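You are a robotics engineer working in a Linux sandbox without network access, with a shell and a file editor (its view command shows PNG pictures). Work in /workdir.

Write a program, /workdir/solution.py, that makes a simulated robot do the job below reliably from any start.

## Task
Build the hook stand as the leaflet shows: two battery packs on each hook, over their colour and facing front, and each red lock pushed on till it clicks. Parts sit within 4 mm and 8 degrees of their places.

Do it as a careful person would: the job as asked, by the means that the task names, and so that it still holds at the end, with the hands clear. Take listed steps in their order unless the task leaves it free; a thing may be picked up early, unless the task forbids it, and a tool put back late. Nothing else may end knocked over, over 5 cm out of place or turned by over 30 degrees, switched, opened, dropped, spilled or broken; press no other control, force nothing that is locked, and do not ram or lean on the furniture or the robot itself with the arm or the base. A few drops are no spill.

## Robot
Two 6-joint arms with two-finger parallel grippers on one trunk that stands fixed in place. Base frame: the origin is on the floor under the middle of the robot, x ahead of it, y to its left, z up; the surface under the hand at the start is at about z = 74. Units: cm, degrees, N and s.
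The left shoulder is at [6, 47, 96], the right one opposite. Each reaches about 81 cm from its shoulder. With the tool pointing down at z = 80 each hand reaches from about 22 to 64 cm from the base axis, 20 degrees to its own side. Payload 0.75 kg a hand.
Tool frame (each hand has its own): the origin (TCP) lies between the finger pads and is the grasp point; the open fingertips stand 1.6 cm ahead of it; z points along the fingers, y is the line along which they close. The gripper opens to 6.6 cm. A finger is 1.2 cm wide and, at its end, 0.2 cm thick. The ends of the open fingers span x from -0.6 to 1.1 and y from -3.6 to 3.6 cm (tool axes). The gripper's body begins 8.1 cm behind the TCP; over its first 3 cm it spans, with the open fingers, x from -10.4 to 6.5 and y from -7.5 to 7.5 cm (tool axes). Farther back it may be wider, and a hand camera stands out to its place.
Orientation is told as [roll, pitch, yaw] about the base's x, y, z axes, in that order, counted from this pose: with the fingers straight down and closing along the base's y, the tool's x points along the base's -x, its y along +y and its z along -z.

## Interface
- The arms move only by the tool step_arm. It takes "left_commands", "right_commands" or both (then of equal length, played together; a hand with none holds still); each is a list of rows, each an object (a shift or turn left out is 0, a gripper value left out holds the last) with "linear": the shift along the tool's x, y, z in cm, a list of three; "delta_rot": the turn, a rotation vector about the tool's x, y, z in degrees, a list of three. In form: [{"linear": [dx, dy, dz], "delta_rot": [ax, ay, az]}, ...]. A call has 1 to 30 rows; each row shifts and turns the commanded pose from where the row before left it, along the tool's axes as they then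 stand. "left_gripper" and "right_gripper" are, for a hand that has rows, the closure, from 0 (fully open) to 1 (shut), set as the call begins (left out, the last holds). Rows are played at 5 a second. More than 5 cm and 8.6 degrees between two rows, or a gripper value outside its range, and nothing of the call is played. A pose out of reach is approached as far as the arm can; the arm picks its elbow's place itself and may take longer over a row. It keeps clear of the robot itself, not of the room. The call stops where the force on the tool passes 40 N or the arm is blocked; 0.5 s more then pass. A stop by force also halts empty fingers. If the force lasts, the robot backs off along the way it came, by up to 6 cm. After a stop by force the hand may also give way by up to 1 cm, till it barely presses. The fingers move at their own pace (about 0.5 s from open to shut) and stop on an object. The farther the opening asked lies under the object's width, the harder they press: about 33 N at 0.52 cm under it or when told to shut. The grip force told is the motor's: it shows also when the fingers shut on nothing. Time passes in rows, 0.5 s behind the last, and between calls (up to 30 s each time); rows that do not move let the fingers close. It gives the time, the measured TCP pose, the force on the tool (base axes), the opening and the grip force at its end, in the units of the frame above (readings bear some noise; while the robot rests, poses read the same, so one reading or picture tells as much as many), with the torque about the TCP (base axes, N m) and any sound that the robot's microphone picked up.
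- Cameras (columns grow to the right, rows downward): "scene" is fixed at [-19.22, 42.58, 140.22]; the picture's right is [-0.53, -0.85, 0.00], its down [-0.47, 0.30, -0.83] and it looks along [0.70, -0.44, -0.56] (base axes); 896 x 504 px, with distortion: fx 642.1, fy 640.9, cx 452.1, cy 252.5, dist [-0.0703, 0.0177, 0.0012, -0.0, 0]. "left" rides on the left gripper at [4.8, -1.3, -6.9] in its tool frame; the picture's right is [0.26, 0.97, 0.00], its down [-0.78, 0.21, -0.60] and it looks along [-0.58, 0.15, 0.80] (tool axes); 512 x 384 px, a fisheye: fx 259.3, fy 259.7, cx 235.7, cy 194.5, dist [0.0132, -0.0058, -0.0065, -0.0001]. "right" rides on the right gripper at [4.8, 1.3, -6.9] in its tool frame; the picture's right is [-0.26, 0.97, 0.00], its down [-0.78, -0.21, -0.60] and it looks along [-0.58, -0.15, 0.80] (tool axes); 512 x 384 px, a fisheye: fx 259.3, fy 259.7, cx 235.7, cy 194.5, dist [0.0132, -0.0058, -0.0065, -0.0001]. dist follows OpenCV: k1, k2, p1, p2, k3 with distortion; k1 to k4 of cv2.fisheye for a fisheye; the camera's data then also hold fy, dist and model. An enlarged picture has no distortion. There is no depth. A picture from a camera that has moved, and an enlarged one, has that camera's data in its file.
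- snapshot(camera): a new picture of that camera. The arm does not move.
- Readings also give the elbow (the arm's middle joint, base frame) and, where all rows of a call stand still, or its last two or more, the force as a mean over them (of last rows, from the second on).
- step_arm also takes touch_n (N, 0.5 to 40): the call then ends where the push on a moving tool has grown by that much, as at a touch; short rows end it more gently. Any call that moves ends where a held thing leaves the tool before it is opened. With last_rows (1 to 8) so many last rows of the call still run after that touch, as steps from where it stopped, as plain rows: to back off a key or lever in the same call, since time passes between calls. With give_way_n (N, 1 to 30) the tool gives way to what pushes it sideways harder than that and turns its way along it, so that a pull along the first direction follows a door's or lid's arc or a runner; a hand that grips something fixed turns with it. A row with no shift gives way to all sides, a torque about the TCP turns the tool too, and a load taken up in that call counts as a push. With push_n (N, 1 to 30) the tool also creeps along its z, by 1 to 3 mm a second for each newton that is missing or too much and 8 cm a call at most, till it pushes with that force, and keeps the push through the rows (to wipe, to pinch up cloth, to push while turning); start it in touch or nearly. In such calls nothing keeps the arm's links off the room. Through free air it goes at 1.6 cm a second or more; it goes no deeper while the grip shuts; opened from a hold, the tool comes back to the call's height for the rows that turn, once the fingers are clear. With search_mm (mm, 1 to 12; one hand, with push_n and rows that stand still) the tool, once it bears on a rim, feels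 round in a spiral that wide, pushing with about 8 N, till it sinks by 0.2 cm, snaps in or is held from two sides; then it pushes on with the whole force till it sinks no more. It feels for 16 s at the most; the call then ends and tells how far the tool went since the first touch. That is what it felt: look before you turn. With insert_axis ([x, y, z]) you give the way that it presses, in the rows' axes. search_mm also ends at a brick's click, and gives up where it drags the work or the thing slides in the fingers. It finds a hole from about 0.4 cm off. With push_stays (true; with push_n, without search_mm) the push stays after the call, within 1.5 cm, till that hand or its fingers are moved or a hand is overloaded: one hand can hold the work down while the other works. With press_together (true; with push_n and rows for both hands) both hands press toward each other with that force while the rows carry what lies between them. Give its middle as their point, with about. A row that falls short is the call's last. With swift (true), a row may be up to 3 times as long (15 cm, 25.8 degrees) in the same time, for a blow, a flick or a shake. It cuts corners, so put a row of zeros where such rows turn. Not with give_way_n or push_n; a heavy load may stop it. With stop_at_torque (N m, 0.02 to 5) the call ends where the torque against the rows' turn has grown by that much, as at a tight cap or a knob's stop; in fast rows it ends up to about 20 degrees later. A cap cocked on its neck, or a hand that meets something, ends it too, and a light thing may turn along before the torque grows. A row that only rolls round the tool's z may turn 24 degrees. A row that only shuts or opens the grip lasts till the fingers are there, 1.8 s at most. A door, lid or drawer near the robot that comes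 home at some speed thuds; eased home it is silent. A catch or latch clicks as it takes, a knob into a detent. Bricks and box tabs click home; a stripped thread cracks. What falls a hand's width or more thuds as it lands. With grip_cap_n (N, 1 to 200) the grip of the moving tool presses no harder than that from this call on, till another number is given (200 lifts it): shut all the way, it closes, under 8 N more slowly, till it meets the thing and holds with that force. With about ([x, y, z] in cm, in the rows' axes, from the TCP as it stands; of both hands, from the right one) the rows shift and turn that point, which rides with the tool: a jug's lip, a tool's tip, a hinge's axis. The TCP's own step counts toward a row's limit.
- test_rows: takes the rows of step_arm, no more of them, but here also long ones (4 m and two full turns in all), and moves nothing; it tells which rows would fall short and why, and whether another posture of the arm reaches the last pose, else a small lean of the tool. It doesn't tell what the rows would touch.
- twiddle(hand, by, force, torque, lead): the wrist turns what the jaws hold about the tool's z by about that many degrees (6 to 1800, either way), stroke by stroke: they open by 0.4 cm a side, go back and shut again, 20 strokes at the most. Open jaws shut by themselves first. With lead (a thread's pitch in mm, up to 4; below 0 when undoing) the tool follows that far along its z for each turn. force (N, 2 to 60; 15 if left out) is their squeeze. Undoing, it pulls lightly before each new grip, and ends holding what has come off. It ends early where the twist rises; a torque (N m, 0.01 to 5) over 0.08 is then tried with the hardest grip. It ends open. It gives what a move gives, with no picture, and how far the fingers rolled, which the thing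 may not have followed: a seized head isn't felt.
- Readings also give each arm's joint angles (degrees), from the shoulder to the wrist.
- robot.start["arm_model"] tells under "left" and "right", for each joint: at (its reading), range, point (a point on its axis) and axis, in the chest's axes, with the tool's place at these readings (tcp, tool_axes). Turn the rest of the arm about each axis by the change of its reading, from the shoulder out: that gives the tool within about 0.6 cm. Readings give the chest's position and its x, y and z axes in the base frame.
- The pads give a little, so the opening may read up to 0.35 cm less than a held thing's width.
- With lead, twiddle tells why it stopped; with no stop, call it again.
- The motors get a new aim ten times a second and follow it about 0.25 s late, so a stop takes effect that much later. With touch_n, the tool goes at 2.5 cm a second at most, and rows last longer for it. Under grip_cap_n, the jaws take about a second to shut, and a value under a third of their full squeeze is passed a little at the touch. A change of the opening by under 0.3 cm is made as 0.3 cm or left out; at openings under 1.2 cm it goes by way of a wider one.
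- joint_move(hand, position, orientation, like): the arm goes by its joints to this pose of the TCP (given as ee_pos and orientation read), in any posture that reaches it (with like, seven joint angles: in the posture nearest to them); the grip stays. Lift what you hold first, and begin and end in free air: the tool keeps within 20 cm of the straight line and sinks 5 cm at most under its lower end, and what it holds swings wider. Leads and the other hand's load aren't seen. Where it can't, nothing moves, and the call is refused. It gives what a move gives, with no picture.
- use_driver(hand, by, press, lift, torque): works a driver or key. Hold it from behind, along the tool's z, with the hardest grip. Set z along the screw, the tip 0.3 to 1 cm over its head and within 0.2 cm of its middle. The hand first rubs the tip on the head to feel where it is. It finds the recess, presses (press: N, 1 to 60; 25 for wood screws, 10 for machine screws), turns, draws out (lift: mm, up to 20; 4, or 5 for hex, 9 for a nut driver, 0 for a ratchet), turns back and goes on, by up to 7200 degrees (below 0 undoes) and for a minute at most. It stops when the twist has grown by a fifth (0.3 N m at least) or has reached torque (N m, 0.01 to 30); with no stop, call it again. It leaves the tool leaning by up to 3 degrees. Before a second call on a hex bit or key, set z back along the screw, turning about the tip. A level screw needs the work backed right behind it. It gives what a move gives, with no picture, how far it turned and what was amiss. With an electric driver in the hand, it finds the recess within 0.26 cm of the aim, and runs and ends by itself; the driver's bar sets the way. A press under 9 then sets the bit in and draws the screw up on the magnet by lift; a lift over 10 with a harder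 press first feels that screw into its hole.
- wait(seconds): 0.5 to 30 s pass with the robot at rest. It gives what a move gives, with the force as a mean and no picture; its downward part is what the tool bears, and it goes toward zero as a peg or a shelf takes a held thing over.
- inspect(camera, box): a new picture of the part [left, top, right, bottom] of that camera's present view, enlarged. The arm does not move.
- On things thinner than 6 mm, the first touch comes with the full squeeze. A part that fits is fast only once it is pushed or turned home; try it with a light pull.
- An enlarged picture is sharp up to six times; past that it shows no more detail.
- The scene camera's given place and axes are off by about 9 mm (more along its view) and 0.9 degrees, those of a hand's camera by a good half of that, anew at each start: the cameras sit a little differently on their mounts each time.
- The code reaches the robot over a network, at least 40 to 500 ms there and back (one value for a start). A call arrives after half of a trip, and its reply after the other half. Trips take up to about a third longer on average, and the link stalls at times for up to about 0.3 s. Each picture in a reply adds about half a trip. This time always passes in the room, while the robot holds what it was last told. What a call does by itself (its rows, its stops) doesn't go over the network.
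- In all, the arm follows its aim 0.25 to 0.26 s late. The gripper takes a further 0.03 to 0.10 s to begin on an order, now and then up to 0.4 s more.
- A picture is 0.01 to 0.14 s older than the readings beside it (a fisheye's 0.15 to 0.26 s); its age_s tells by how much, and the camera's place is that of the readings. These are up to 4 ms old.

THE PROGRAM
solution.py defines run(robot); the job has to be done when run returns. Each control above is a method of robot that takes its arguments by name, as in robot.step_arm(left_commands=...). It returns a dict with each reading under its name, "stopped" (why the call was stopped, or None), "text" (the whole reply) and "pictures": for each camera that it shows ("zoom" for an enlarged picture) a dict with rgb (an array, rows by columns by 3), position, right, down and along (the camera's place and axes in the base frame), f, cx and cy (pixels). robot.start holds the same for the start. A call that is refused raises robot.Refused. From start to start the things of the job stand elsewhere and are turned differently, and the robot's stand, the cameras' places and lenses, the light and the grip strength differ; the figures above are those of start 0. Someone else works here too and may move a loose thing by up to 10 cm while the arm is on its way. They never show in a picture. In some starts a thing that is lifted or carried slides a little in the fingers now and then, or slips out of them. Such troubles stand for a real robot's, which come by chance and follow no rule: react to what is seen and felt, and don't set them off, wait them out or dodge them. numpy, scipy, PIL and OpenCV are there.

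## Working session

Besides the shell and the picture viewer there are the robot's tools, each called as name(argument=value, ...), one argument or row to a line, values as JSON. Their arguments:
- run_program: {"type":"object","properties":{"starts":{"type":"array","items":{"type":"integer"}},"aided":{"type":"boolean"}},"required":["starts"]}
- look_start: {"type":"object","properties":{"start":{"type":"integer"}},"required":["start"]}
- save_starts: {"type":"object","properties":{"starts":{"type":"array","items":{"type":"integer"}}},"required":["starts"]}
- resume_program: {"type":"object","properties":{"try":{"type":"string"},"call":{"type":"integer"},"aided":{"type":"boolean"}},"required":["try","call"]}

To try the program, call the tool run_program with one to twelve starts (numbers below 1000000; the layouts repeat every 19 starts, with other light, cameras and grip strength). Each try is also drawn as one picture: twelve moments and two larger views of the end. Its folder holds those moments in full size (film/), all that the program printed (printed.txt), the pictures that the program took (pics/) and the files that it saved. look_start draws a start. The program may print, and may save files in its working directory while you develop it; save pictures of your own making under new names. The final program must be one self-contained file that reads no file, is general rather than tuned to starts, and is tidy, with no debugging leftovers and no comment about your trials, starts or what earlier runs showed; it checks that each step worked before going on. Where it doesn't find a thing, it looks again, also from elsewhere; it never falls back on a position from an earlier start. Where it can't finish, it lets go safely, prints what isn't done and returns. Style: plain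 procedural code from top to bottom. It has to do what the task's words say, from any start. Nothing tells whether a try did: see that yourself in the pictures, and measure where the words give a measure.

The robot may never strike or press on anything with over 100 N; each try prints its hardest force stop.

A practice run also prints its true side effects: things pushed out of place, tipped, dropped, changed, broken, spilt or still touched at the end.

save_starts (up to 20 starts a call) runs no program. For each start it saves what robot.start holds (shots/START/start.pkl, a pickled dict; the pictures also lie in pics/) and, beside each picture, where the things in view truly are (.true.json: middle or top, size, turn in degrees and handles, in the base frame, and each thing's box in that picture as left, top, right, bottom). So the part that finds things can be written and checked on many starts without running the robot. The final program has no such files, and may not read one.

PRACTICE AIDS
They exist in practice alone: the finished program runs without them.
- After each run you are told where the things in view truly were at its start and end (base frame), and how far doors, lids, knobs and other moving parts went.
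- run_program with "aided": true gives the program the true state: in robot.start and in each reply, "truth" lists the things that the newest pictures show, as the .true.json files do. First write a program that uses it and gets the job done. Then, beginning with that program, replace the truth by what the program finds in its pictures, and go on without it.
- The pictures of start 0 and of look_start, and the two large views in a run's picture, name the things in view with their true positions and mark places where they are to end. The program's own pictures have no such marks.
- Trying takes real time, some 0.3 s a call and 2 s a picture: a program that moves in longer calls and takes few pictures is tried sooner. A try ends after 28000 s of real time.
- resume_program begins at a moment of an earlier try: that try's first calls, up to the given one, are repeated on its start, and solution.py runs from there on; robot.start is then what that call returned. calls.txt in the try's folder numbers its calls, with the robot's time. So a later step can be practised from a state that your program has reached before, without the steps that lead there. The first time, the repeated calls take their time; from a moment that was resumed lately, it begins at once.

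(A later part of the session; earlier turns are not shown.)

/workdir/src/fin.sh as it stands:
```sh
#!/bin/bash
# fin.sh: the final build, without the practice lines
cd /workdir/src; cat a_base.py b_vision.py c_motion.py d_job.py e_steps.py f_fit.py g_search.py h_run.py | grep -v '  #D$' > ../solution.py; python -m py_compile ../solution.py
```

```bash
cd /workdir; cp -r src dev/src_v5; cd src; ./fin.sh; cd ..; wc solution.py; sed -n 1,330p solution.py
```

```text
  2250  14754 112071 solution.py
"""Builds the hook stand: crossbar, four hooks, two rounds of packs, four locks.

The program keeps one estimate (a Kalman filter) of the arms' joint errors, the cameras' mounts and
the poses of all parts, and corrects it by fitting the parts' outlines to enlarged pictures.  Each
part is looked at, picked, passed to the other hand if need be, measured in the fingers, fitted and
checked.  Units are cm and degrees; poses are 4 x 4 matrices; a twist is a turn followed by a shift.
"""
import itertools

import cv2
import numpy as np
from numpy.linalg import inv, norm, solve
from scipy.spatial import ConvexHull
from scipy.spatial.transform import Rotation

RANDOM = np.random.default_rng(0)


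# ---------------------------------------------------------------- poses

AHEAD, LEFT, UP = np.eye(3)


def pose(at=(0, 0, 0), turn=(0, 0, 0)):
    """The pose (or array of poses) with this origin and this rotation vector."""
    at, turn = np.broadcast_arrays(np.asarray(at, float), np.asarray(turn, float))
    T = np.tile(np.eye(4), at.shape[:-1] + (1, 1))
    if turn.any():
        R = Rotation.from_rotvec(np.radians(turn).reshape(-1, 3)).as_matrix()
        T[..., :3, :3] = R.reshape(at.shape[:-1] + (3, 3))
    T[..., :3, 3] = at
    return T


def spin(axis, angle):
    """A turn (or array of turns) about the axis 'x', 'y' or 'z'."""
    i, j = {'x': (1, 2), 'y': (2, 0), 'z': (0, 1)}[axis]
    angle = np.radians(angle)
    T = np.tile(np.eye(4), np.shape(angle) + (1, 1))
    T[..., i, i] = T[..., j, j] = np.cos(angle)
    T[..., j, i] = np.sin(angle)
    T[..., i, j] = -np.sin(angle)
    return T


def twist(T):
    turn = Rotation.from_matrix(T[..., :3, :3]).as_rotvec(degrees=True)
    return np.concatenate([turn, T[..., :3, 3]], axis=-1)


def untwist(d):
    return pose(d[..., 3:], d[..., :3])


def adjoint(T):
    """Takes a small twist in the frame T into the frame that T is given in."""
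    A = np.kron(np.eye(2), T[:3, :3])
    A[3:, :3] = np.radians(np.cross(T[:3, 3], T[:3, :3].T).T)
    return A


def carry(T, points):
    return points @ np.swapaxes(T[..., :3, :3], -1, -2) + T[..., None, :3, 3]


def unit(v):
    return v / (norm(v, axis=-1, keepdims=True) + 1e-12)


def blend(A, B, step=2.5, angle=5.0):
    """Poses on the straight way from A (left out) to B."""
    d = twist(inv(A) @ B)
    n = int(max(norm(d[3:]) / step, norm(d[:3]) / angle)) + 1
    return A @ untwist(np.outer(np.arange(1, n + 1) / n, d))


# ---------------------------------------------------------------- the arms

SIDE = {'left': 1, 'right': -1}
OTHER = {'left': 'right', 'right': 'left'}
SHOULDER = np.array([6.0, 47.0, 96.0])
UPPER_ARM, FOREARM, HAND, ELBOW_BEND = 30.58, 30.0, 19.98, 11.25
LOWEST = np.array([-60, -70, 23, -172, 10, -172])
HIGHEST = np.array([100, 68, 160, 172, 112, 172])
REST = np.array([5.0, -25, 120, 0, 70, 0])
TOOL_DOWN = np.diag([-1.0, 1, -1])
FULL_OPENING = 6.6


def arm_frames(hand, q):
    """Shoulder, elbow and tool poses for the six joint angles q (or an array of them)."""
    s = SIDE[hand]
    shoulder = pose(SHOULDER * [1, s, 1]) @ spin('z', -s * q[..., 0]) @ spin('y', q[..., 1] + ELBOW_BEND)
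    elbow = shoulder @ pose((0, 0, UPPER_ARM)) @ spin('y', q[..., 2] - ELBOW_BEND)
    wrist = spin('z', -s * q[..., 3]) @ spin('y', q[..., 4]) @ spin('z', -s * q[..., 5])
    return shoulder, elbow, elbow @ pose((0, 0, FOREARM)) @ wrist @ pose((0, 0, HAND))


def forward(hand, q):
    return arm_frames(hand, q)[2]


def inverse(hand, T):
    """Joint angles for the tool pose T; out of reach, the elbow comes out straight."""
    s = SIDE[hand]
    x, y, z = np.moveaxis(T[..., :3, 3] - HAND * T[..., :3, 2] - SHOULDER * [1, s, 1], -1, 0)
    cosine = (x * x + y * y + z * z - UPPER_ARM ** 2 - FOREARM ** 2) / (2 * UPPER_ARM * FOREARM)
    bend = np.arccos(np.clip(cosine, -1, 1))
    lean = np.arctan2(np.hypot(x, y), z) - np.arctan2(FOREARM * np.sin(bend), UPPER_ARM + FOREARM * np.cos(bend))
    waist = np.arctan2(y, x)
    M = spin('y', -np.degrees(lean + bend)) @ spin('z', -np.degrees(waist)) @ T
    q = [-s * waist, lean, bend, -s * np.arctan2(M[..., 1, 2], M[..., 0, 2]),
         np.arccos(np.clip(M[..., 2, 2], -1, 1)), -s * np.arctan2(M[..., 2, 1], -M[..., 2, 0])]
    return np.degrees(np.stack(q, -1)) + [0, -ELBOW_BEND, ELBOW_BEND, 0, 0, 0]


def screws(hand, q):
    """The tool's twist, in its own frame, for one degree of each joint (a column each)."""
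    return twist(inv(forward(hand, q)) @ forward(hand, q + np.eye(6) * 0.01)).T / 0.01


def gravity_torque(hand, q):
    """The arm's own weight on each joint, in N m."""
    _, elbow, tool = arm_frames(hand, q + np.vstack([np.zeros(6), np.eye(6) * 0.01]))
    energy = 0.0981 * (0.75 * elbow[:, 2, 3] + (0.35 * tool @ [0, 0, -HAND, 1] + 0.9 * tool @ [-1.5, 0, -11.5, 1])[:, 2])
    return (energy[0] - energy[1:]) / np.radians(0.01)


# ---------------------------------------------------------------- shapes, made of convex solids

COLOURS = {
    'vague': (0.4, 0.4, 0.4), 'table': (0.62, 0.50, 0.33), 'board': (0.62, 0.60, 0.52), 'wood': (0.55, 0.40, 0.22),
    'dark': (0.20, 0.21, 0.23), 'black': (0.10, 0.10, 0.10), 'white': (0.72, 0.74, 0.75), 'steel': (0.45, 0.47, 0.52),
    'wire': (0.45, 0.47, 0.52), 'red': (0.65, 0.12, 0.12), 'teal': (0.15, 0.42, 0.47), 'orange': (0.75, 0.35, 0.12),
    'purple': (0.35, 0.18, 0.52), 'green': (0.28, 0.52, 0.16)}
MATERIALS = list(COLOURS)
VAGUE, TABLE = 0, 1     # these two hide and obstruct, but their edges are not used
EDGE_ERROR = np.array([{'wire': 0.06, 'steel': 0.03}.get(material, 0.02) for material in MATERIALS])
MOST_PLANES = 14


def span(half, middle=0.0):
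    return middle - half, middle + half


def box(*axes):
    """All combinations of the values given for each axis: from three spans, the corners of a box."""
    return np.array(list(itertools.product(*map(np.atleast_1d, axes))), float)


def capped(x, y, z, cx, cy, cz):
    """A box with its top edges chamfered."""
    return np.vstack([box(x, y, (z[0], z[1] - cz)), box((x[0] + cx, x[1] - cx), (y[0] + cy, y[1] - cy), z[1])])


def lathe(rings, sides):
    """A round solid along x, from (x, radius) pairs."""
    a = np.arange(sides) * 2 * np.pi / sides
    return np.vstack([np.c_[np.full(sides, x), r * np.cos(a), r * np.sin(a)] for x, r in rings])


def make_shape(solids, spacing=0.5):
    """Edges (for outlines), planes (for rays and clearances) and sample points of (material, corners) solids."""
    edges, planes, points = [], [], []
    for k, (_, corners) in enumerate(solids):
        hull = ConvexHull(corners)
        faces, face_of = np.unique(hull.equations.round(6), axis=0, return_inverse=True)
        face_of = face_of.ravel()
        for t, triangle in enumerate(hull.simplices):
            for c, neighbour in enumerate(hull.neighbors[t]):
                n1, n2 = faces[face_of[t], :3], faces[face_of[neighbour], :3]
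                if face_of[t] < face_of[neighbour] and n1 @ n2 < 0.99999:
                    a, b = corners[np.delete(triangle, c)]
                    edges.append(np.r_[a, b, n1, n2, k])
                    points.append(np.linspace(a, b, int(norm(b - a) / spacing) + 2))
        if len(faces) > MOST_PLANES:
            normals = np.vstack([lathe([(0, 1)], MOST_PLANES - 2), (1, 0, 0), (-1, 0, 0)])
            faces = np.c_[normals, -(corners @ normals.T).max(0)]
        planes.append(np.resize(faces, (MOST_PLANES, 4)))
        grid = box(*[np.linspace(lo, hi, int((hi - lo) / (2 * spacing)) + 2) for lo, hi in zip(corners.min(0), corners.max(0))])
        points.append(grid[(grid @ faces[:, :3].T + faces[:, 3]).max(1) < 1e-4])
    edges, points, planes = np.array(edges), np.vstack(points), np.array(planes)
    a, b, n1, n2, solid = *np.split(edges[:, :12], 4, axis=1), edges[:, 12].astype(int)
    crease = np.array([solids[k][0] == 'steel' for k in solid])
    for beside in (0.08 * n1 - 0.04 * n2, 0.08 * n2 - 0.04 * n1):
        crease &= ((planes[..., :3] @ ((a + b) / 2 + beside).T + planes[..., 3:]).max(1) > 0).all(0)
    return {'a': a, 'b': b, 'n1': n1, 'n2': n2, 'solid': solid, 'crease': crease, 'planes': planes,
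            'corners': np.array([box(*zip(c.min(0), c.max(0))) for _, c in solids]),
            'material': np.array([MATERIALS.index(m) for m, _ in solids]),
            'points': points[np.unique(np.round(points / (0.6 * spacing)), axis=0, return_index=True)[1]]}


def resting_turns(shape):
    """Poses that lay a shape, centred, on the ground z = 0 with one face of its hull each; and those faces' areas."""
    points = shape['points']
    hull = ConvexHull(points)
    corners = points[hull.simplices]
    faces, face_of = np.unique(hull.equations.round(4), axis=0, return_inverse=True)
    areas = np.bincount(face_of.ravel(), norm(np.cross(corners[:, 1] - corners[:, 0], corners[:, 2] - corners[:, 0]), axis=1))
    best = np.argsort(-areas)[:12]
    axes = unit(np.cross(faces[best, :3], (0, 0, -1)) + [1e-6, 0, 0])
    turns = pose(turn=axes * np.degrees(np.arccos(np.clip(-faces[best, 2:3], -1, 1))))
    turned = carry(turns, points)
    return pose(-np.c_[turned[..., :2].mean(1), turned[..., 2].min(1)]) @ turns, areas[best]


# The gripper, in the tool's frame; a finger's y counts from its pad.
FINGER_SECTIONS = [box((-0.15, 0.86), (0, 0.13), 1.6), box((-1.9, 1.81), (0.49, 2.28), -3.2),
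                   box((-2.8, 2.95), (0.55, 2.85), -4.6), box((-3.1, 2.95), (0.6, 2.9), -7.7)]
FINGER_SOLIDS = [(m, np.vstack(FINGER_SECTIONS[k:k + 2])) for k, m in enumerate(('black', 'vague', 'vague'))]
FINGER = {s: make_shape([(m, corners * [1, s, 1]) for m, corners in FINGER_SOLIDS], 0.6) for s in (1, -1)}
PALM = {hand: make_shape([('vague', box((-2.6, 2.2), span(7.6), (-10.8, -7.7))),
                          ('vague', box((2.2, 6.7), span(1.1, -1.5 * s), (-9.9, -7.6))),
                          ('vague', box((-11.2, -2.6), span(2.7), (-14.6, -9.6))),
                          ('vague', box(span(3.0), span(3.0), (-23, -10.8)))], 0.9) for hand, s in SIDE.items()}
LINK = make_shape([('vague', box(span(3.0), span(3.0), (-2, 29)))], 2.0)
TRUNK = make_shape([('vague', box((-15, 17.5), span(65), (75, 83.5)))]
                   + [('vague', box(span(8, 6), span(8, 47 * s), (83, 99))) for s in (1, -1)], 20)

# The kit.  Its frame lies on the board, x away from the robot; the leaflet gives the order of the colours.
LABELS = {'teal': 11.1, 'orange': 3.7, 'purple': -3.7, 'green': -11.1}
PACK_SLOTS = [(-18.5, 22.3, 'purple'), (-18.5, 39.5, 'orange'), (-7.5, 22.3, 'teal'), (-7.5, 39.5, 'green'),
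              (-7.5, 30.9, 'purple'), (3.5, 22.3, 'green'), (3.5, 30.9, 'orange'), (3.5, 39.5, 'teal')]
RACK_PLACES = [-22.2 - 5.8 * k for k in range(4)]
BOARD_TOP = 74.8
BAR_SEAT, NOTCH_FLOOR, PEG_TIP = 14.55, 2.52, -9.0
PEG = pose((0, 0, -1.595), (0, 1.15, 0))      # a hook's peg runs along the -x of this frame
HOLE_MIDDLE, HANG_POINT = 3.38, 3.83


def finger_pair(width):
    return make_shape([(m, (corners + [0, width / 2, 0]) * [1, s, 1]) for s in (1, -1) for m, corners in FINGER_SOLIDS], 5)


def kit_solids():
    solids = [('table', box((-29.3, 50), (-100, 60), (-4, -0.8))),
              ('board', box((-24.4, 9.45), span(42.95), (-0.8, 0))),
              ('wood', box(span(0.48, 3.5), (-42, -20), (0, 5.45))),
              ('vague', np.vstack([box((14, 38), (-26, 33), -0.8), box((23.5, 30), (-26, 33), 30)]))]
    for s in (1, -1):
        solids += [('vague', box(span(0.3, x + s * 1.2), span(1.9, y), (0, 2))) for x, y, _ in PACK_SLOTS]
        solids += [('vague', box(span(0.8, -13.5), span(0.2, y + s * 1.15), (0, 0.3))) for y in RACK_PLACES]
        solids += [('vague', box(span(0.25, -20 + s * 0.85), span(1, y), (0, 1))) for y in (12, -12)]
    return solids


def stand_solids():
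    solids = [('dark', box((-12.43, 4.5), span(16.98), (0, 0.6)))]
    solids += [(colour, box(span(1.38, -10.67), span(2.98, y), (0.3, 0.61))) for colour, y in LABELS.items()]
    for s in (1, -1):
        post = [box(span(1), (14.6, 16.8), (0.3, BAR_SEAT)), capped(span(0.65), (16.2, 16.8), (12, 16.68), 0, 0.15, 0.22)]
        post += [capped((0.55, 1), (14.6, 16.8), (12, 16.68), 0.15, 0.15, 0.22) * [t, 1, 1] for t in (1, -1)]
        solids += [('dark', corners * [1, s, 1]) for corners in post]
    return solids


def bar_solids():
    ends = np.r_[-16.1, np.ravel([span(1.32, y) for y in sorted(LABELS.values())]), 16.1].reshape(-1, 2)
    teeth = [('white', capped(span(0.5), y, (2.2, 3.1), 0.18, 0.18, 0.35)) for y in ends]
    return [('white', box(span(0.5), span(16.1), (0, NOTCH_FLOOR)))] + teeth


def hook_solids():
    y = span(1.2)
    peg = carry(PEG, lathe([(PEG_TIP, 0.11), (PEG_TIP + 0.25, 0.203), (-0.7, 0.203)], 12))
    clip = box((-0.88, -0.55), y, (-2.29, 0.1)), box((0.53, 0.81), y, (-1.9, 0.1)), box((-0.88, 0.81), y, (0, 0.28))
    return [('steel', corners) for corners in clip] + [('wire', peg)]


def pack_solids(colour):
    x = span(0.125)
    card = [box(x, span(2.8), (-4.75, 2.88)), box(x, span(2.8), (4.11, 4.75))]
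    card += [np.vstack([box(x, (1.32, 2.8), 2.88), box(x, (0, 2.8), 4.11)]) * [1, s, 1] for s in (1, -1)]
    return [(colour, corners) for corners in card] + [('vague', box(span(0.85), span(2.25), (-4.3, 1.3)))]


def lock_solids():
    return [('red', lathe([(-1, 0.72), (-0.82, 0.9), (0.9, 0.9), (1, 0.8)], 20))]


def scenery(bodies):
    """The solids of (name, shape, pose) bodies as one table."""
    corners = np.vstack([carry(T, shape['corners']) for _, shape, T in bodies])
    return {'planes': np.vstack([shape['planes'] @ inv(T) for _, shape, T in bodies]),
            'low': corners.min(1), 'high': corners.max(1),
            'material': np.concatenate([shape['material'] for _, shape, _ in bodies]),
            'owner': np.concatenate([[name] * len(shape['planes']) for name, shape, _ in bodies])}


def cast(scene, eye, rays, skip=None):
    """For the rays eye + t * ray: t at the first hit and the solid hit (-1: none); skip is a solid for each ray."""
    rays = np.where(np.abs(rays) < 1e-9, 1e-9, rays)
    t0, t1 = (scene['low'] - eye) / rays[:, None], (scene['high'] - eye) / rays[:, None]
    near = np.maximum(np.minimum(t0, t1).max(2), 0) < np.maximum(t0, t1).min(2)
    if skip is not None:
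        near[np.arange(len(rays)), skip] = False
    r, s = np.nonzero(near)
    slope = np.einsum('npk,nk->np', scene['planes'][s, :, :3], rays[r])
    t = -(scene['planes'] @ np.r_[eye, 1])[s] / np.where(slope == 0, 1e-12, slope)
    enter, leave = np.where(slope < 0, t, -np.inf).max(1), np.where(slope < 0, np.inf, t).min(1)
    hits = np.full(near.shape, np.inf)
    hits[r, s] = np.where((enter > 0) & (enter < leave), enter, np.inf)
    first = hits.min(1)
    return first, np.where(np.isfinite(first), hits.argmin(1), -1)


def clearance(scene, points, margin=0.0, most=2.0):
    """For each set of points (sets x points x 3), its least distance from the scenery, less the points' margins."""
    least = np.full(len(points), most)
    margin = np.broadcast_to(margin, points.shape[1])
    far = most + margin.max()
    low, high = points.min(1)[:, None] - far, points.max(1)[:, None] + far
    near = ((low < scene['high']) & (high > scene['low'])).all(2)
    for s in np.nonzero(near.any(0))[0]:
        sets = np.nonzero(near[:, s])[0]
        inside = True
        for k in range(3):
            inside = inside & (np.abs(points[sets, :, k] - (scene['low'][s, k] + scene['high'][s, k]) / 2)
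                               < far + (scene['high'][s, k] - scene['low'][s, k]) / 2)
        i, j = np.nonzero(inside)
        gaps = (scene['planes'][s, :, :3] @ points[sets[i], j].T + scene['planes'][s, :, 3:]).max(0)
        np.minimum.at(least, sets[i], gaps - margin[j])
    return least


# ---------------------------------------------------------------- the estimate
#
# w['nodes'] is a tree of frames.  Each node has six errors in the filter, whose covariance is w['P']:
# for an arm its joints' zero errors, for a camera or a thing a twist in its own frame.
```

```bash
cd /workdir; sed -n 330,760p solution.py
```

```text
def tool_reading(reply, hand):
    T = pose(reply[hand + '_ee_pos'])
    T[:3, :3] = Rotation.from_euler('xyz', reply[hand + '_orientation'], degrees=True).as_matrix() @ TOOL_DOWN
    return T


def camera_reading(picture):
    T = pose(picture['position'])
    T[:3, :3] = Rotation.from_matrix(np.c_[picture['right'], picture['down'], picture['along']]).as_matrix()
    return T


def take_readings(w, reply):
    w['snaps'] += 'snap' in str(reply.get('heard'))
    for hand in SIDE:
        arm = w['nodes'][hand]
        arm['tool'] = tool_reading(reply, hand)
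        arm['width'] = reply[hand + '_gripper_width']
        before = arm.get('q')
        arm['q'] = np.delete(reply[hand + '_joint angles'], 2)
        if before is not None:
            travel = np.minimum(np.abs(arm['q'] - before).sum() / 60, 1)
            w['P'][arm['slot'], arm['slot']] += travel * np.diag([0.04, 0.04, 0.04, 0.08, 0.08, 0.08]) ** 2
        exact = inverse(hand, arm['tool'])
        if np.abs(exact - arm['q']).max() < 0.4:
            arm['q'] = exact


def add_node(w, name, spread, **fields):
    n = len(w['P'])
    w['P'] = np.pad(w['P'], (0, 6))
    w['P'][n:, n:] = np.diag(np.square(spread))
    w['nodes'][name] = dict(fields, slot=slice(n, n + 6))


def frame(w, name):
    """A node's pose in the base frame, and how that pose's twist (in base axes) follows from the filter's errors."""
    if name is None:
        return np.eye(4), np.zeros((6, len(w['P'])))
    node = w['nodes'][name]
    T, J = frame(w, node['parent'])
    if name in SIDE:
        T = forward(name, node['q'] + node['zero']) @ inv(forward(name, node['q'])) @ node['tool']
        J[:, node['slot']] = adjoint(T) @ screws(name, node['q'] + node['zero'])
    else:
        T = T @ node['T']
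        J[:, node['slot']] = adjoint(T)
    return T, J


def where(w, name, seen_from=None):
    return inv(frame(w, seen_from)[0]) @ frame(w, name)[0]


def relative(w, name, seen_from):
    """The pose of a node in another's frame, and how its twist (in its own axes) follows from the filter's errors."""
    (A, JA), (B, JB) = frame(w, seen_from), frame(w, name)
    return inv(A) @ B, adjoint(inv(B)) @ (JB - JA)


def correct(w, H, information, pull):
    """Kalman update by a measurement of H @ errors, given as its information matrix and vector."""
    gain = w['P'] @ H.T @ inv(np.eye(len(H)) + information @ H @ w['P'] @ H.T)
    errors = gain @ pull
    w['P'] -= gain @ information @ H @ w['P']
    w['P'] = (w['P'] + w['P'].T) / 2
    for name, node in w['nodes'].items():
        if name in SIDE:
            node['zero'] = node['zero'] + errors[node['slot']]
        else:
            node['T'] = node['T'] @ untwist(errors[node['slot']])


def covariance(node, spread, about):
    """Of a thing that moves by this spread in its parent's axes, turning about a point of its own."""
    A = adjoint(pose(about) @ inv(pose(-node['T'][:3, 3]) @ node['T']))
    return A @ np.diag(np.square(spread)) @ A.T


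def loosen(w, name, spread, about=(0, 0, 0)):
    node = w['nodes'][name]
    w['P'][node['slot'], node['slot']] += covariance(node, spread, about)


def mishap(w, name):
    """The covariance of a thing's pose after a slide in the fingers or a nudge."""
    node = w['nodes'][name]
    if node['parent'] in SIDE:
        return covariance(node, (3, 9, 3, 0.5, 0.05, 0.5), w['nodes'][node['parent']]['grasp']['point'])
    if name == 'stand':
        return covariance(node, (0.05, 0.05, 3, 0.6, 0.6, 0.01), (0, 0, 0))
    spread = {'kit': (1, 1, 5, 0.6, 0.6, 0.05), 'stand': (1, 1, 0.3, 0.05, 0.2, 0.6), 'crossbar': (3, 3, 3, 0.1, 0.4, 0.4)}
    return covariance(node, spread.get(node['parent'], (3, 3, 5, 0.5, 0.1, 0.1)), (0, 0, 0))


def attach(w, name, parent):
    """From now on the thing moves with another parent."""
    node = w['nodes'][name]
    T, H = relative(w, name, parent)
    F = np.eye(len(w['P']))
    F[node['slot']] = H
    w['P'] = F @ w['P'] @ F.T
    node.update(parent=parent, T=T)


def put(w, name, parent, T, spread):
    """Forgets what was known of a thing's pose and sets it anew."""
    node = w['nodes'][name]
    w['P'][node['slot']] = 0
    w['P'][:, node['slot']] = 0
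    node.update(parent=parent, T=T)
    loosen(w, name, spread)


def gripper_bodies(hand, T, width):
    return [(hand, FINGER[s], T @ pose((0, s * width / 2, 0))) for s in (1, -1)] + [(hand, PALM[hand], T)]


def arm_bodies(w, hand):
    arm = w['nodes'][hand]
    shoulder, elbow, _ = arm_frames(hand, arm['q'] + arm['zero'])
    return gripper_bodies(hand, where(w, hand), arm['width']) + [(hand, LINK, shoulder), (hand, LINK, elbow)]


def is_lost(w, name):
    return name is not None and (w['nodes'][name].get('lost', False) or is_lost(w, w['nodes'][name]['parent']))


def thing_bodies(w, leave_out=()):
    return [(name, node['shape'], where(w, name)) for name, node in w['nodes'].items()
            if 'shape' in node and not is_lost(w, name) and name not in leave_out]


def all_bodies(w):
    return thing_bodies(w) + arm_bodies(w, 'left') + arm_bodies(w, 'right')


# ---------------------------------------------------------------- fitting outlines to pictures

def tint(rgb):
    """Two colour ratios and the (played down) brightness, all as logarithms."""
    log = np.log(rgb + np.float32(0.04))
    return np.stack([log[..., 0] - log[..., 1], log[..., 2] - log[..., 1], 0.35 * log.mean(-1)], -1)


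TINTS = tint(np.array(list(COLOURS.values())))


def project(picture, points):
    return points[..., :2] / np.maximum(points[..., 2:], 1e-3) * picture['f'] + picture['centre']


def pixels(image, at):
    at = at.astype(np.float32)
    return cv2.remap(image, at[..., 0], at[..., 1], cv2.INTER_LINEAR, borderMode=cv2.BORDER_REPLICATE)


def outline(picture, camera, scene, body, spacing):
    """Points on a body's visible outline, with outward normals (camera frame), expected contrast and likely error."""
    name, shape, T = body
    M = inv(camera) @ T
    a, b = carry(M, shape['a']), carry(M, shape['b'])
    n1, n2 = shape['n1'] @ M[:3, :3].T, shape['n2'] @ M[:3, :3].T
    facing1, facing2 = (n1 * unit(a)).sum(1), (n2 * unit(a)).sum(1)
    crease = shape['crease'] & (np.maximum(facing1, facing2) < -0.15)
    good = ((facing1 * facing2 < 0) | crease) & (shape['material'][shape['solid']] > TABLE)
    (height, width), f, (cx, cy) = picture['image'].shape[:2], picture['f'], picture['centre']
    start, end = np.zeros(len(a)), np.ones(len(a))
    for border in ((f, 0, cx - 4), (-f, 0, width - 5 - cx), (0, f, cy - 4), (0, -f, height - 5 - cy)):
        da, db = a @ border, b @ border
        crossing = da / np.where(da == db, 1e-9, da - db)
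        good &= (da > 0) | (db > 0)
        start = np.where(da < 0, np.maximum(start, crossing), start)
        end = np.where(db < 0, np.minimum(end, crossing), end)
    edge = np.nonzero(good & (end > start))[0]
    a, b = (a + start[:, None] * (b - a))[edge], (a + end[:, None] * (b - a))[edge]
    lengths = norm(project(picture, a) - project(picture, b), axis=1)
    total = np.floor(np.cumsum(lengths) / np.clip(lengths.sum() / 45, 5, spacing) + 0.5).astype(int)
    count = np.diff(total, prepend=0)
    k = np.repeat(np.arange(len(edge)), count)
    if not len(k):
        return None
    a, b, edge = a[k], b[k], edge[k]
    u = (np.arange(len(k)) - (total - count)[k] + 0.5) / count[k]
    X = a + (u * a[:, 2] / (u * a[:, 2] + (1 - u) * b[:, 2]))[:, None] * (b - a)
    N = unit(np.cross(a, b))
    N *= np.sign((N * (n1 + n2)[edge]).sum(1))[:, None]
    beside = X + np.maximum(1.5 * X[:, 2:] / f, 0.04) * N
    own = (scene['owner'] == name).argmax() + shape['solid'][edge]
    t, hit = cast(scene, camera[:3, 3], np.vstack([X, beside]) @ camera[:3, :3].T, np.r_[own, own])
    gap = (t.reshape(2, -1) - 1) * norm(X, axis=1)
    material, behind = scene['material'][own], np.where(hit < 0, VAGUE, scene['material'][hit])[len(X):]
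    keep = (gap[0] > -0.03) & (gap[1] > -0.3) & ((behind != material) | crease[edge])
    if not keep.any():
        return None
    contrast = unit(TINTS[material] - TINTS[behind]) * ((behind != VAGUE) & ~crease[edge])[:, None]
    return X[keep], N[keep], contrast[keep], EDGE_ERROR[material[keep], None]


def edges_near(picture, X, N, contrast, reach):
    """Along each outline point's normal: the distances (pixels) and merits of the five best edges within reach."""
    stride = 1 + reach // 45
    image = picture['image'] if stride == 1 else cv2.GaussianBlur(picture['image'], (0, 0), 0.7 * stride)
    at, normal = project(picture, X), unit(N[:, :2]) * stride
    d = np.arange(-(reach // stride) - 3, reach // stride + 4)
    line = at[:, None] + d[:, None] * normal[:, None]
    profile = np.mean([pixels(image, line + s * (normal[:, None, ::-1] * [1, -1])) for s in (-3, -1, 1, 3)], 0)
    inside, outside = (profile[:, :-4] + profile[:, 1:-3]) / 2, (profile[:, 3:-1] + profile[:, 4:]) / 2
    step = norm((inside - outside) @ np.float32([[1, 0, 0.2], [-1, -1, 0.2], [0, 1, 0.2]]), axis=2)
    before, here, after = step[:, :-2], step[:, 1:-1], step[:, 2:]
    peak = (here > before) & (here >= after)
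    distance = d[3:-3] + peak * 0.5 * (before - after) / np.minimum(before + after - 2 * here, -1e-9)
    change = (tint(inside) - tint(outside))[:, 1:-1]
    strength = (change ** 2).sum(2)
    agreement = np.where(contrast.any(1)[:, None], (unit(change) * contrast[:, None]).sum(2), 0.5)
    merit = peak * strength / (strength + 0.05 ** 2) * np.clip(0.4 + 0.8 * agreement, 0.1, 1)
    best = np.argsort(-merit, 1)[:, :5]
    return stride * np.take_along_axis(distance, best, 1), np.take_along_axis(merit, best, 1)


def edge_matches(view, move, root, search, reach):
    """For a view of a group that is moved by so much: its outline points' rows of the fit, or None if it is hidden."""
    picture, camera, group, others = view
    T = group[0][2]
    bodies = [(name, shape, T @ move @ inv(T) @ B) for name, shape, B in group]
    scene = scenery(bodies + others)
    found = [o for o in (outline(picture, camera, scene, body, picture['spacing']) for body in bodies) if o]
    if sum(len(o[0]) for o in found) < 8:
        return None
    X, N, contrast, error = map(np.vstack, zip(*found))
    M, scale = inv(T @ move) @ camera, picture['f'] / X[:, 2] / norm(N[:, :2], axis=1)
    gradient = (N * scale[:, None]) @ M[:3, :3].T
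    J = np.c_[np.radians(np.cross(carry(M, X), gradient)), gradient]
    reach = int(np.clip(reach or search * np.percentile(norm(J @ root, axis=1), 80) + 4, 5, 160))
    distance, merit = edges_near(picture, X, N, contrast, reach + int(2 * np.max(error[:, 0] * scale)))
    alike = ((N @ N.T > 0.9) & (norm(X[:, None] - X, axis=2) < 4)).sum(1)
    return {'J': J, 'distance': distance, 'merit': merit, 'error': error[:, 0] * scale, 'alike': alike,
            'reach': np.full(len(X), reach)}


def fit(views, prior, start=np.zeros(6), search=3.0):
    """Moves a rigid group of bodies onto the edges in some pictures.

    A view is (picture, camera's pose, the group, other bodies); the prior is the covariance of the group's twists
    against each view's camera.  Returns those twists, the information that the edges give on them, the number of
    outline points and the share of them that lie on an edge; or None if too little of the group is in view.
    """
    moves, root = untwist(np.tile(start, (len(views), 1))), np.linalg.cholesky(prior)
    blocks, unity = np.split(np.eye(len(prior)), len(views)), np.eye(len(prior))
    reaches = [None] * len(views)
    for attempt in range(6):
        rows = [edge_matches(view, move, block @ root, search, reach) for view, move, block, reach in zip(views, moves, blocks, reaches)]
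        if not any(rows):
            return None
        J = np.vstack([row['J'] @ block for row, block in zip(rows, blocks) if row])
        distance, merit, error, alike, reach = (np.concatenate([row[key] for row in rows if row])
                                                for key in ('distance', 'merit', 'error', 'alike', 'reach'))
        W, share, sharp = J @ root, np.minimum((3 / alike) ** 0.5, 1), np.maximum(0.8 * error, 1.2)
        so_far = solve(root, twist(moves).ravel())
        x = RANDOM.normal(size=(min(reach.max() ** 2 // 4, 300), len(prior)))
        x *= min(np.median(reach / norm(W, axis=1)) / 4, 1) if attempt else search / 3
        x[0] = 0
        for blur in np.geomspace(np.maximum(reach / 5, 1.25 * sharp), sharp, 4 if reach.max() < 8 else 12):
            miss = distance - (x @ W.T)[..., None]
            match = merit * np.exp(-0.5 * (miss / blur[:, None]) ** 2)
            total = match.sum(2) + 0.15
            best = np.argsort(((x + so_far) ** 2).sum(1) - np.log(total) @ share)[:max(len(x) // 2, 3)]
            x, miss, match, total = x[best], miss[best], match[best], total[best]
            inlier, off = match.sum(2) / total, (match * miss).sum(2) / total
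            weight, pull = inlier * share / (2 * blur ** 2), off * share / (2 * blur ** 2)
            step = solve((W.T * weight[:, None]) @ W + unity, (pull @ W - x - so_far)[..., None])[..., 0]
            x = x + step
        moves = moves @ untwist((root @ x[0]).reshape(-1, 6))
        if reach.max() == 5 and np.abs(W @ x[0]).max() < 2.5:
            break
        reaches = [row and row['reach'][0] / 2.5 or 5 for row in rows]
    found, trust = twist(moves).ravel(), 1 / (3 + alike * error ** 2)
    information = (J.T * inlier[0] * trust) @ J
    pull = information @ (found - root @ step[0]) + (off[0] * trust) @ J
    likely = solve(root, solve(information + inv(prior), pull))
    return {'twist': found.reshape(-1, 6), 'information': information, 'pull': pull, 'surprise': likely @ likely,
            'points': len(J), 'support': inlier[0] @ share / share.sum() / 0.87}


def measure(w, pictures, names, least_support=0.55, suspect=False):
    """Fits the named things, as one rigid group, to the pictures, and corrects the estimate if they are there.

    A suspect thing that fits badly is also tried as if it had slid or been nudged.
    """
    bodies = all_bodies(w)
    if names[0] in SIDE:
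        group = [(names[0], finger_pair(w['nodes'][names[0]]['width']), where(w, names[0]))]
    else:
        group = [body for name in names for body in bodies if body[0] == name]
    others = [body for body in bodies if body[0] not in names]
    views = [(picture, where(w, picture['camera']), group, others) for picture in pictures]
    H = np.vstack([relative(w, names[0], picture['camera'])[1] for picture in pictures])
    radius = np.clip(np.ptp(group[0][1]['points'], axis=0).max() / 2, 1, 25)
    floor = np.diag(np.tile(np.repeat([np.degrees(0.03 / radius), 0.03], 3), len(views)) ** 2) * len(names) ** 0.5
    prior = H @ w['P'] @ H.T + floor
    result = fit(views, prior)
    if suspect and result and result['points'] > 9 + 3 * radius and (result['support'] < 0.85 or result['surprise'] > 14):
        slack, slot = mishap(w, names[0]), w['nodes'][names[0]]['slot']
        wide = prior + np.kron(np.ones((len(views), len(views))), slack)
        best, needed = None, max(result['support'] + (0.08 if result['surprise'] < 14 else 0), 0.72)
        starts = RANDOM.multivariate_normal(np.zeros(6), slack, 12 if needed < 0.86 else 0)
        for start in [result['twist'][0], *starts]:
            moved = fit(views, wide, start, 1.5)
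            if moved and moved['support'] > needed and moved['points'] > 0.7 * result['points']:
                best, needed = moved, moved['support'] + 0.02
                if needed > 0.9:
                    break
        if best:
            w['P'][slot, slot] += slack
            result = dict(best, jumped=True)
    if result and result['support'] >= least_support:
        floor = floor + np.diag(np.repeat(0.06 * norm(result['twist'].reshape(-1, 3), axis=1), 3) ** 2)
        soften = inv(np.eye(len(H)) + result['information'] @ floor)
        correct(w, H, soften @ result['information'], soften @ result['pull'])
    return result


def lens_pixels(lens, points):
    """Where points (camera frame) lie in a camera's plain picture."""
    off_axis = norm(points[:, :2], axis=1, keepdims=True)
    angle = np.arctan2(off_axis, points[:, 2:])
    if lens['model'] != 'fisheye':
        angle = np.tan(np.minimum(angle, 1.0))
    return unit(points[:, :2]) * angle * (1 + lens['dist'][0] * angle ** 2) * lens['f'] + [lens['cx'], lens['cy']]


def take_picture(w, eye, points=None):
    """An enlarged picture of these points (base frame), or of all that the camera sees."""
    camera = eye + ' camera'
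    lens = w['nodes'][camera]['lens']
    size = np.array(lens['rgb'].shape[1::-1])
    low, high = (np.zeros(2), size) if eye == 'scene' else (np.array([40, 0]), np.array([430, 330]))
    if points is not None:
        points = carry(inv(where(w, camera)), points)
        at = np.clip(lens_pixels(lens, points), low, high)
        margin = 6 + lens['f'] / norm(points, axis=1).mean()
        middle, half = (at.min(0) + at.max(0)) / 2, max(np.ptp(at, axis=0).max() / 2 + margin, 45)
        low, high = np.maximum(middle - half, low), np.minimum(middle + half, high)
    reply = w['robot'].inspect(camera=eye, box=[int(v) for v in (*low, *high)])
    zoom = reply['pictures']['zoom']
    if 'left_ee_pos' in reply:
        take_readings(w, reply)
    return {'camera': camera, 'f': zoom['f'], 'centre': np.array([zoom['cx'], zoom['cy']]) - 0.25,
            'image': cv2.GaussianBlur(zoom['rgb'].astype(np.float32) / 255, (0, 0), 0.8),
            'spacing': 7 if points is None else 10}


def observe(w, pictures, suspects=()):
    """Corrects the estimate by all things in pictures that were taken together; returns each one's support."""
    things = [body[0] for body in thing_bodies(w)]
    for picture in pictures:
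        T, H = relative(w, 'kit', picture['camera'])
        if np.sqrt(np.trace((H @ w['P'] @ H.T)[3:, 3:])) / norm(T[:3, 3]) * picture['f'] > 6:
            measure(w, [picture], [name for name in things if w['nodes'][name]['parent'] not in SIDE], 0.45)
    support = {}
    for name in sorted(things, key=lambda n: (n not in ('stand', 'kit'), n in suspects)):
        result = measure(w, pictures, [name], suspect=name in suspects or name == 'stand')
        if result:
            support[name] = result['support']
    return support


# ---------------------------------------------------------------- moving

SAG = np.array([0, 0.16, 0.15, 0.64, 0.28, 0])          # degrees that a joint gives per N m of weight
GIVE = np.array([0.65, 0.16, 0.15, 0.64, 0.28, 0.6])     # degrees of aim that make it press with 1 N m
DEAD_BAND = np.array([0.3, 0.19, 0.19, 0.05, 0.03, 0.3])  # degrees that it trails by friction, plus 0.07 per N m
MOST_LEAD = 6.9                                          # with an aim much farther ahead, a joint counts as blocked


class Setback(Exception):
    """A step did not work; the caller looks at how things stand and goes on from there."""


def joints(w, hand):
    return w['nodes'][hand]['q'] + w['nodes'][hand]['zero']


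def held_by(w, hand):
    return next((name for name, node in w['nodes'].items() if node['parent'] == hand and 'shape' in node), None)


def reset_aim(w, hand):
    """Sets the motors' aim, which a stop leaves unknown, to where the arm is."""
    arm = w['nodes'][hand]
    q = arm['q'] - SAG * gravity_torque(hand, arm['q'])
    arm.update(aim=forward(hand, q), push=np.zeros(6), drift=np.zeros(6))
    angles = Rotation.from_matrix(arm['aim'][:3, :3] @ TOOL_DOWN).as_euler('xyz', degrees=True)
    try:
        take_readings(w, w['robot'].joint_move(hand=hand, position=arm['aim'][:3, 3].tolist(),
                                               orientation=angles.tolist(), like=np.insert(q, 2, 0).tolist()))
    except w['robot'].Refused:
        pass


def send_rows(w, hand, rows, **options):
    """Plays the rows; if the arm stops or falls short, its aim is unknown and is set anew."""
    for k in range(0, len(rows), 30):
        reply = w['robot'].step_arm(**{hand + '_commands': rows[k:k + 30]}, **options)
        take_readings(w, reply)
        trouble = reply['stopped'] or next((key for key in reply if 'out of reach' in key), None)
        if trouble:
            for arm in SIDE:
                reset_aim(w, arm)
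            raise Setback('the %s arm stopped: %s' % (hand, trouble))
    return reply


def aim_rows(w, hand, q, pace):
    """Rows that take the motors' aim to the joint readings q, aiming off for weight and friction."""
    arm, weight, rows = w['nodes'][hand], gravity_torque(hand, q), []
    aim = q - SAG * weight - arm['drift'] + arm['push'] * (DEAD_BAND + 0.07 * np.abs(weight))
    for T in blend(arm['aim'], forward(hand, aim), pace, 1.73 * pace):
        d = twist(inv(arm['aim']) @ T)
        rows.append({'linear': d[3:].tolist(), 'delta_rot': d[:3].tolist()})
        arm['aim'] = T
    return rows


def play(w, hand, path, still=3, free=True, pace=4.8, **options):
    """Leads the arm through these true joint angles; in free air it learns from how far off it ends."""
    arm = w['nodes'][hand]
    rows, at = [], arm['q']
    for q in path - arm['zero']:
        moves = np.abs(q - at) > 0.04
```

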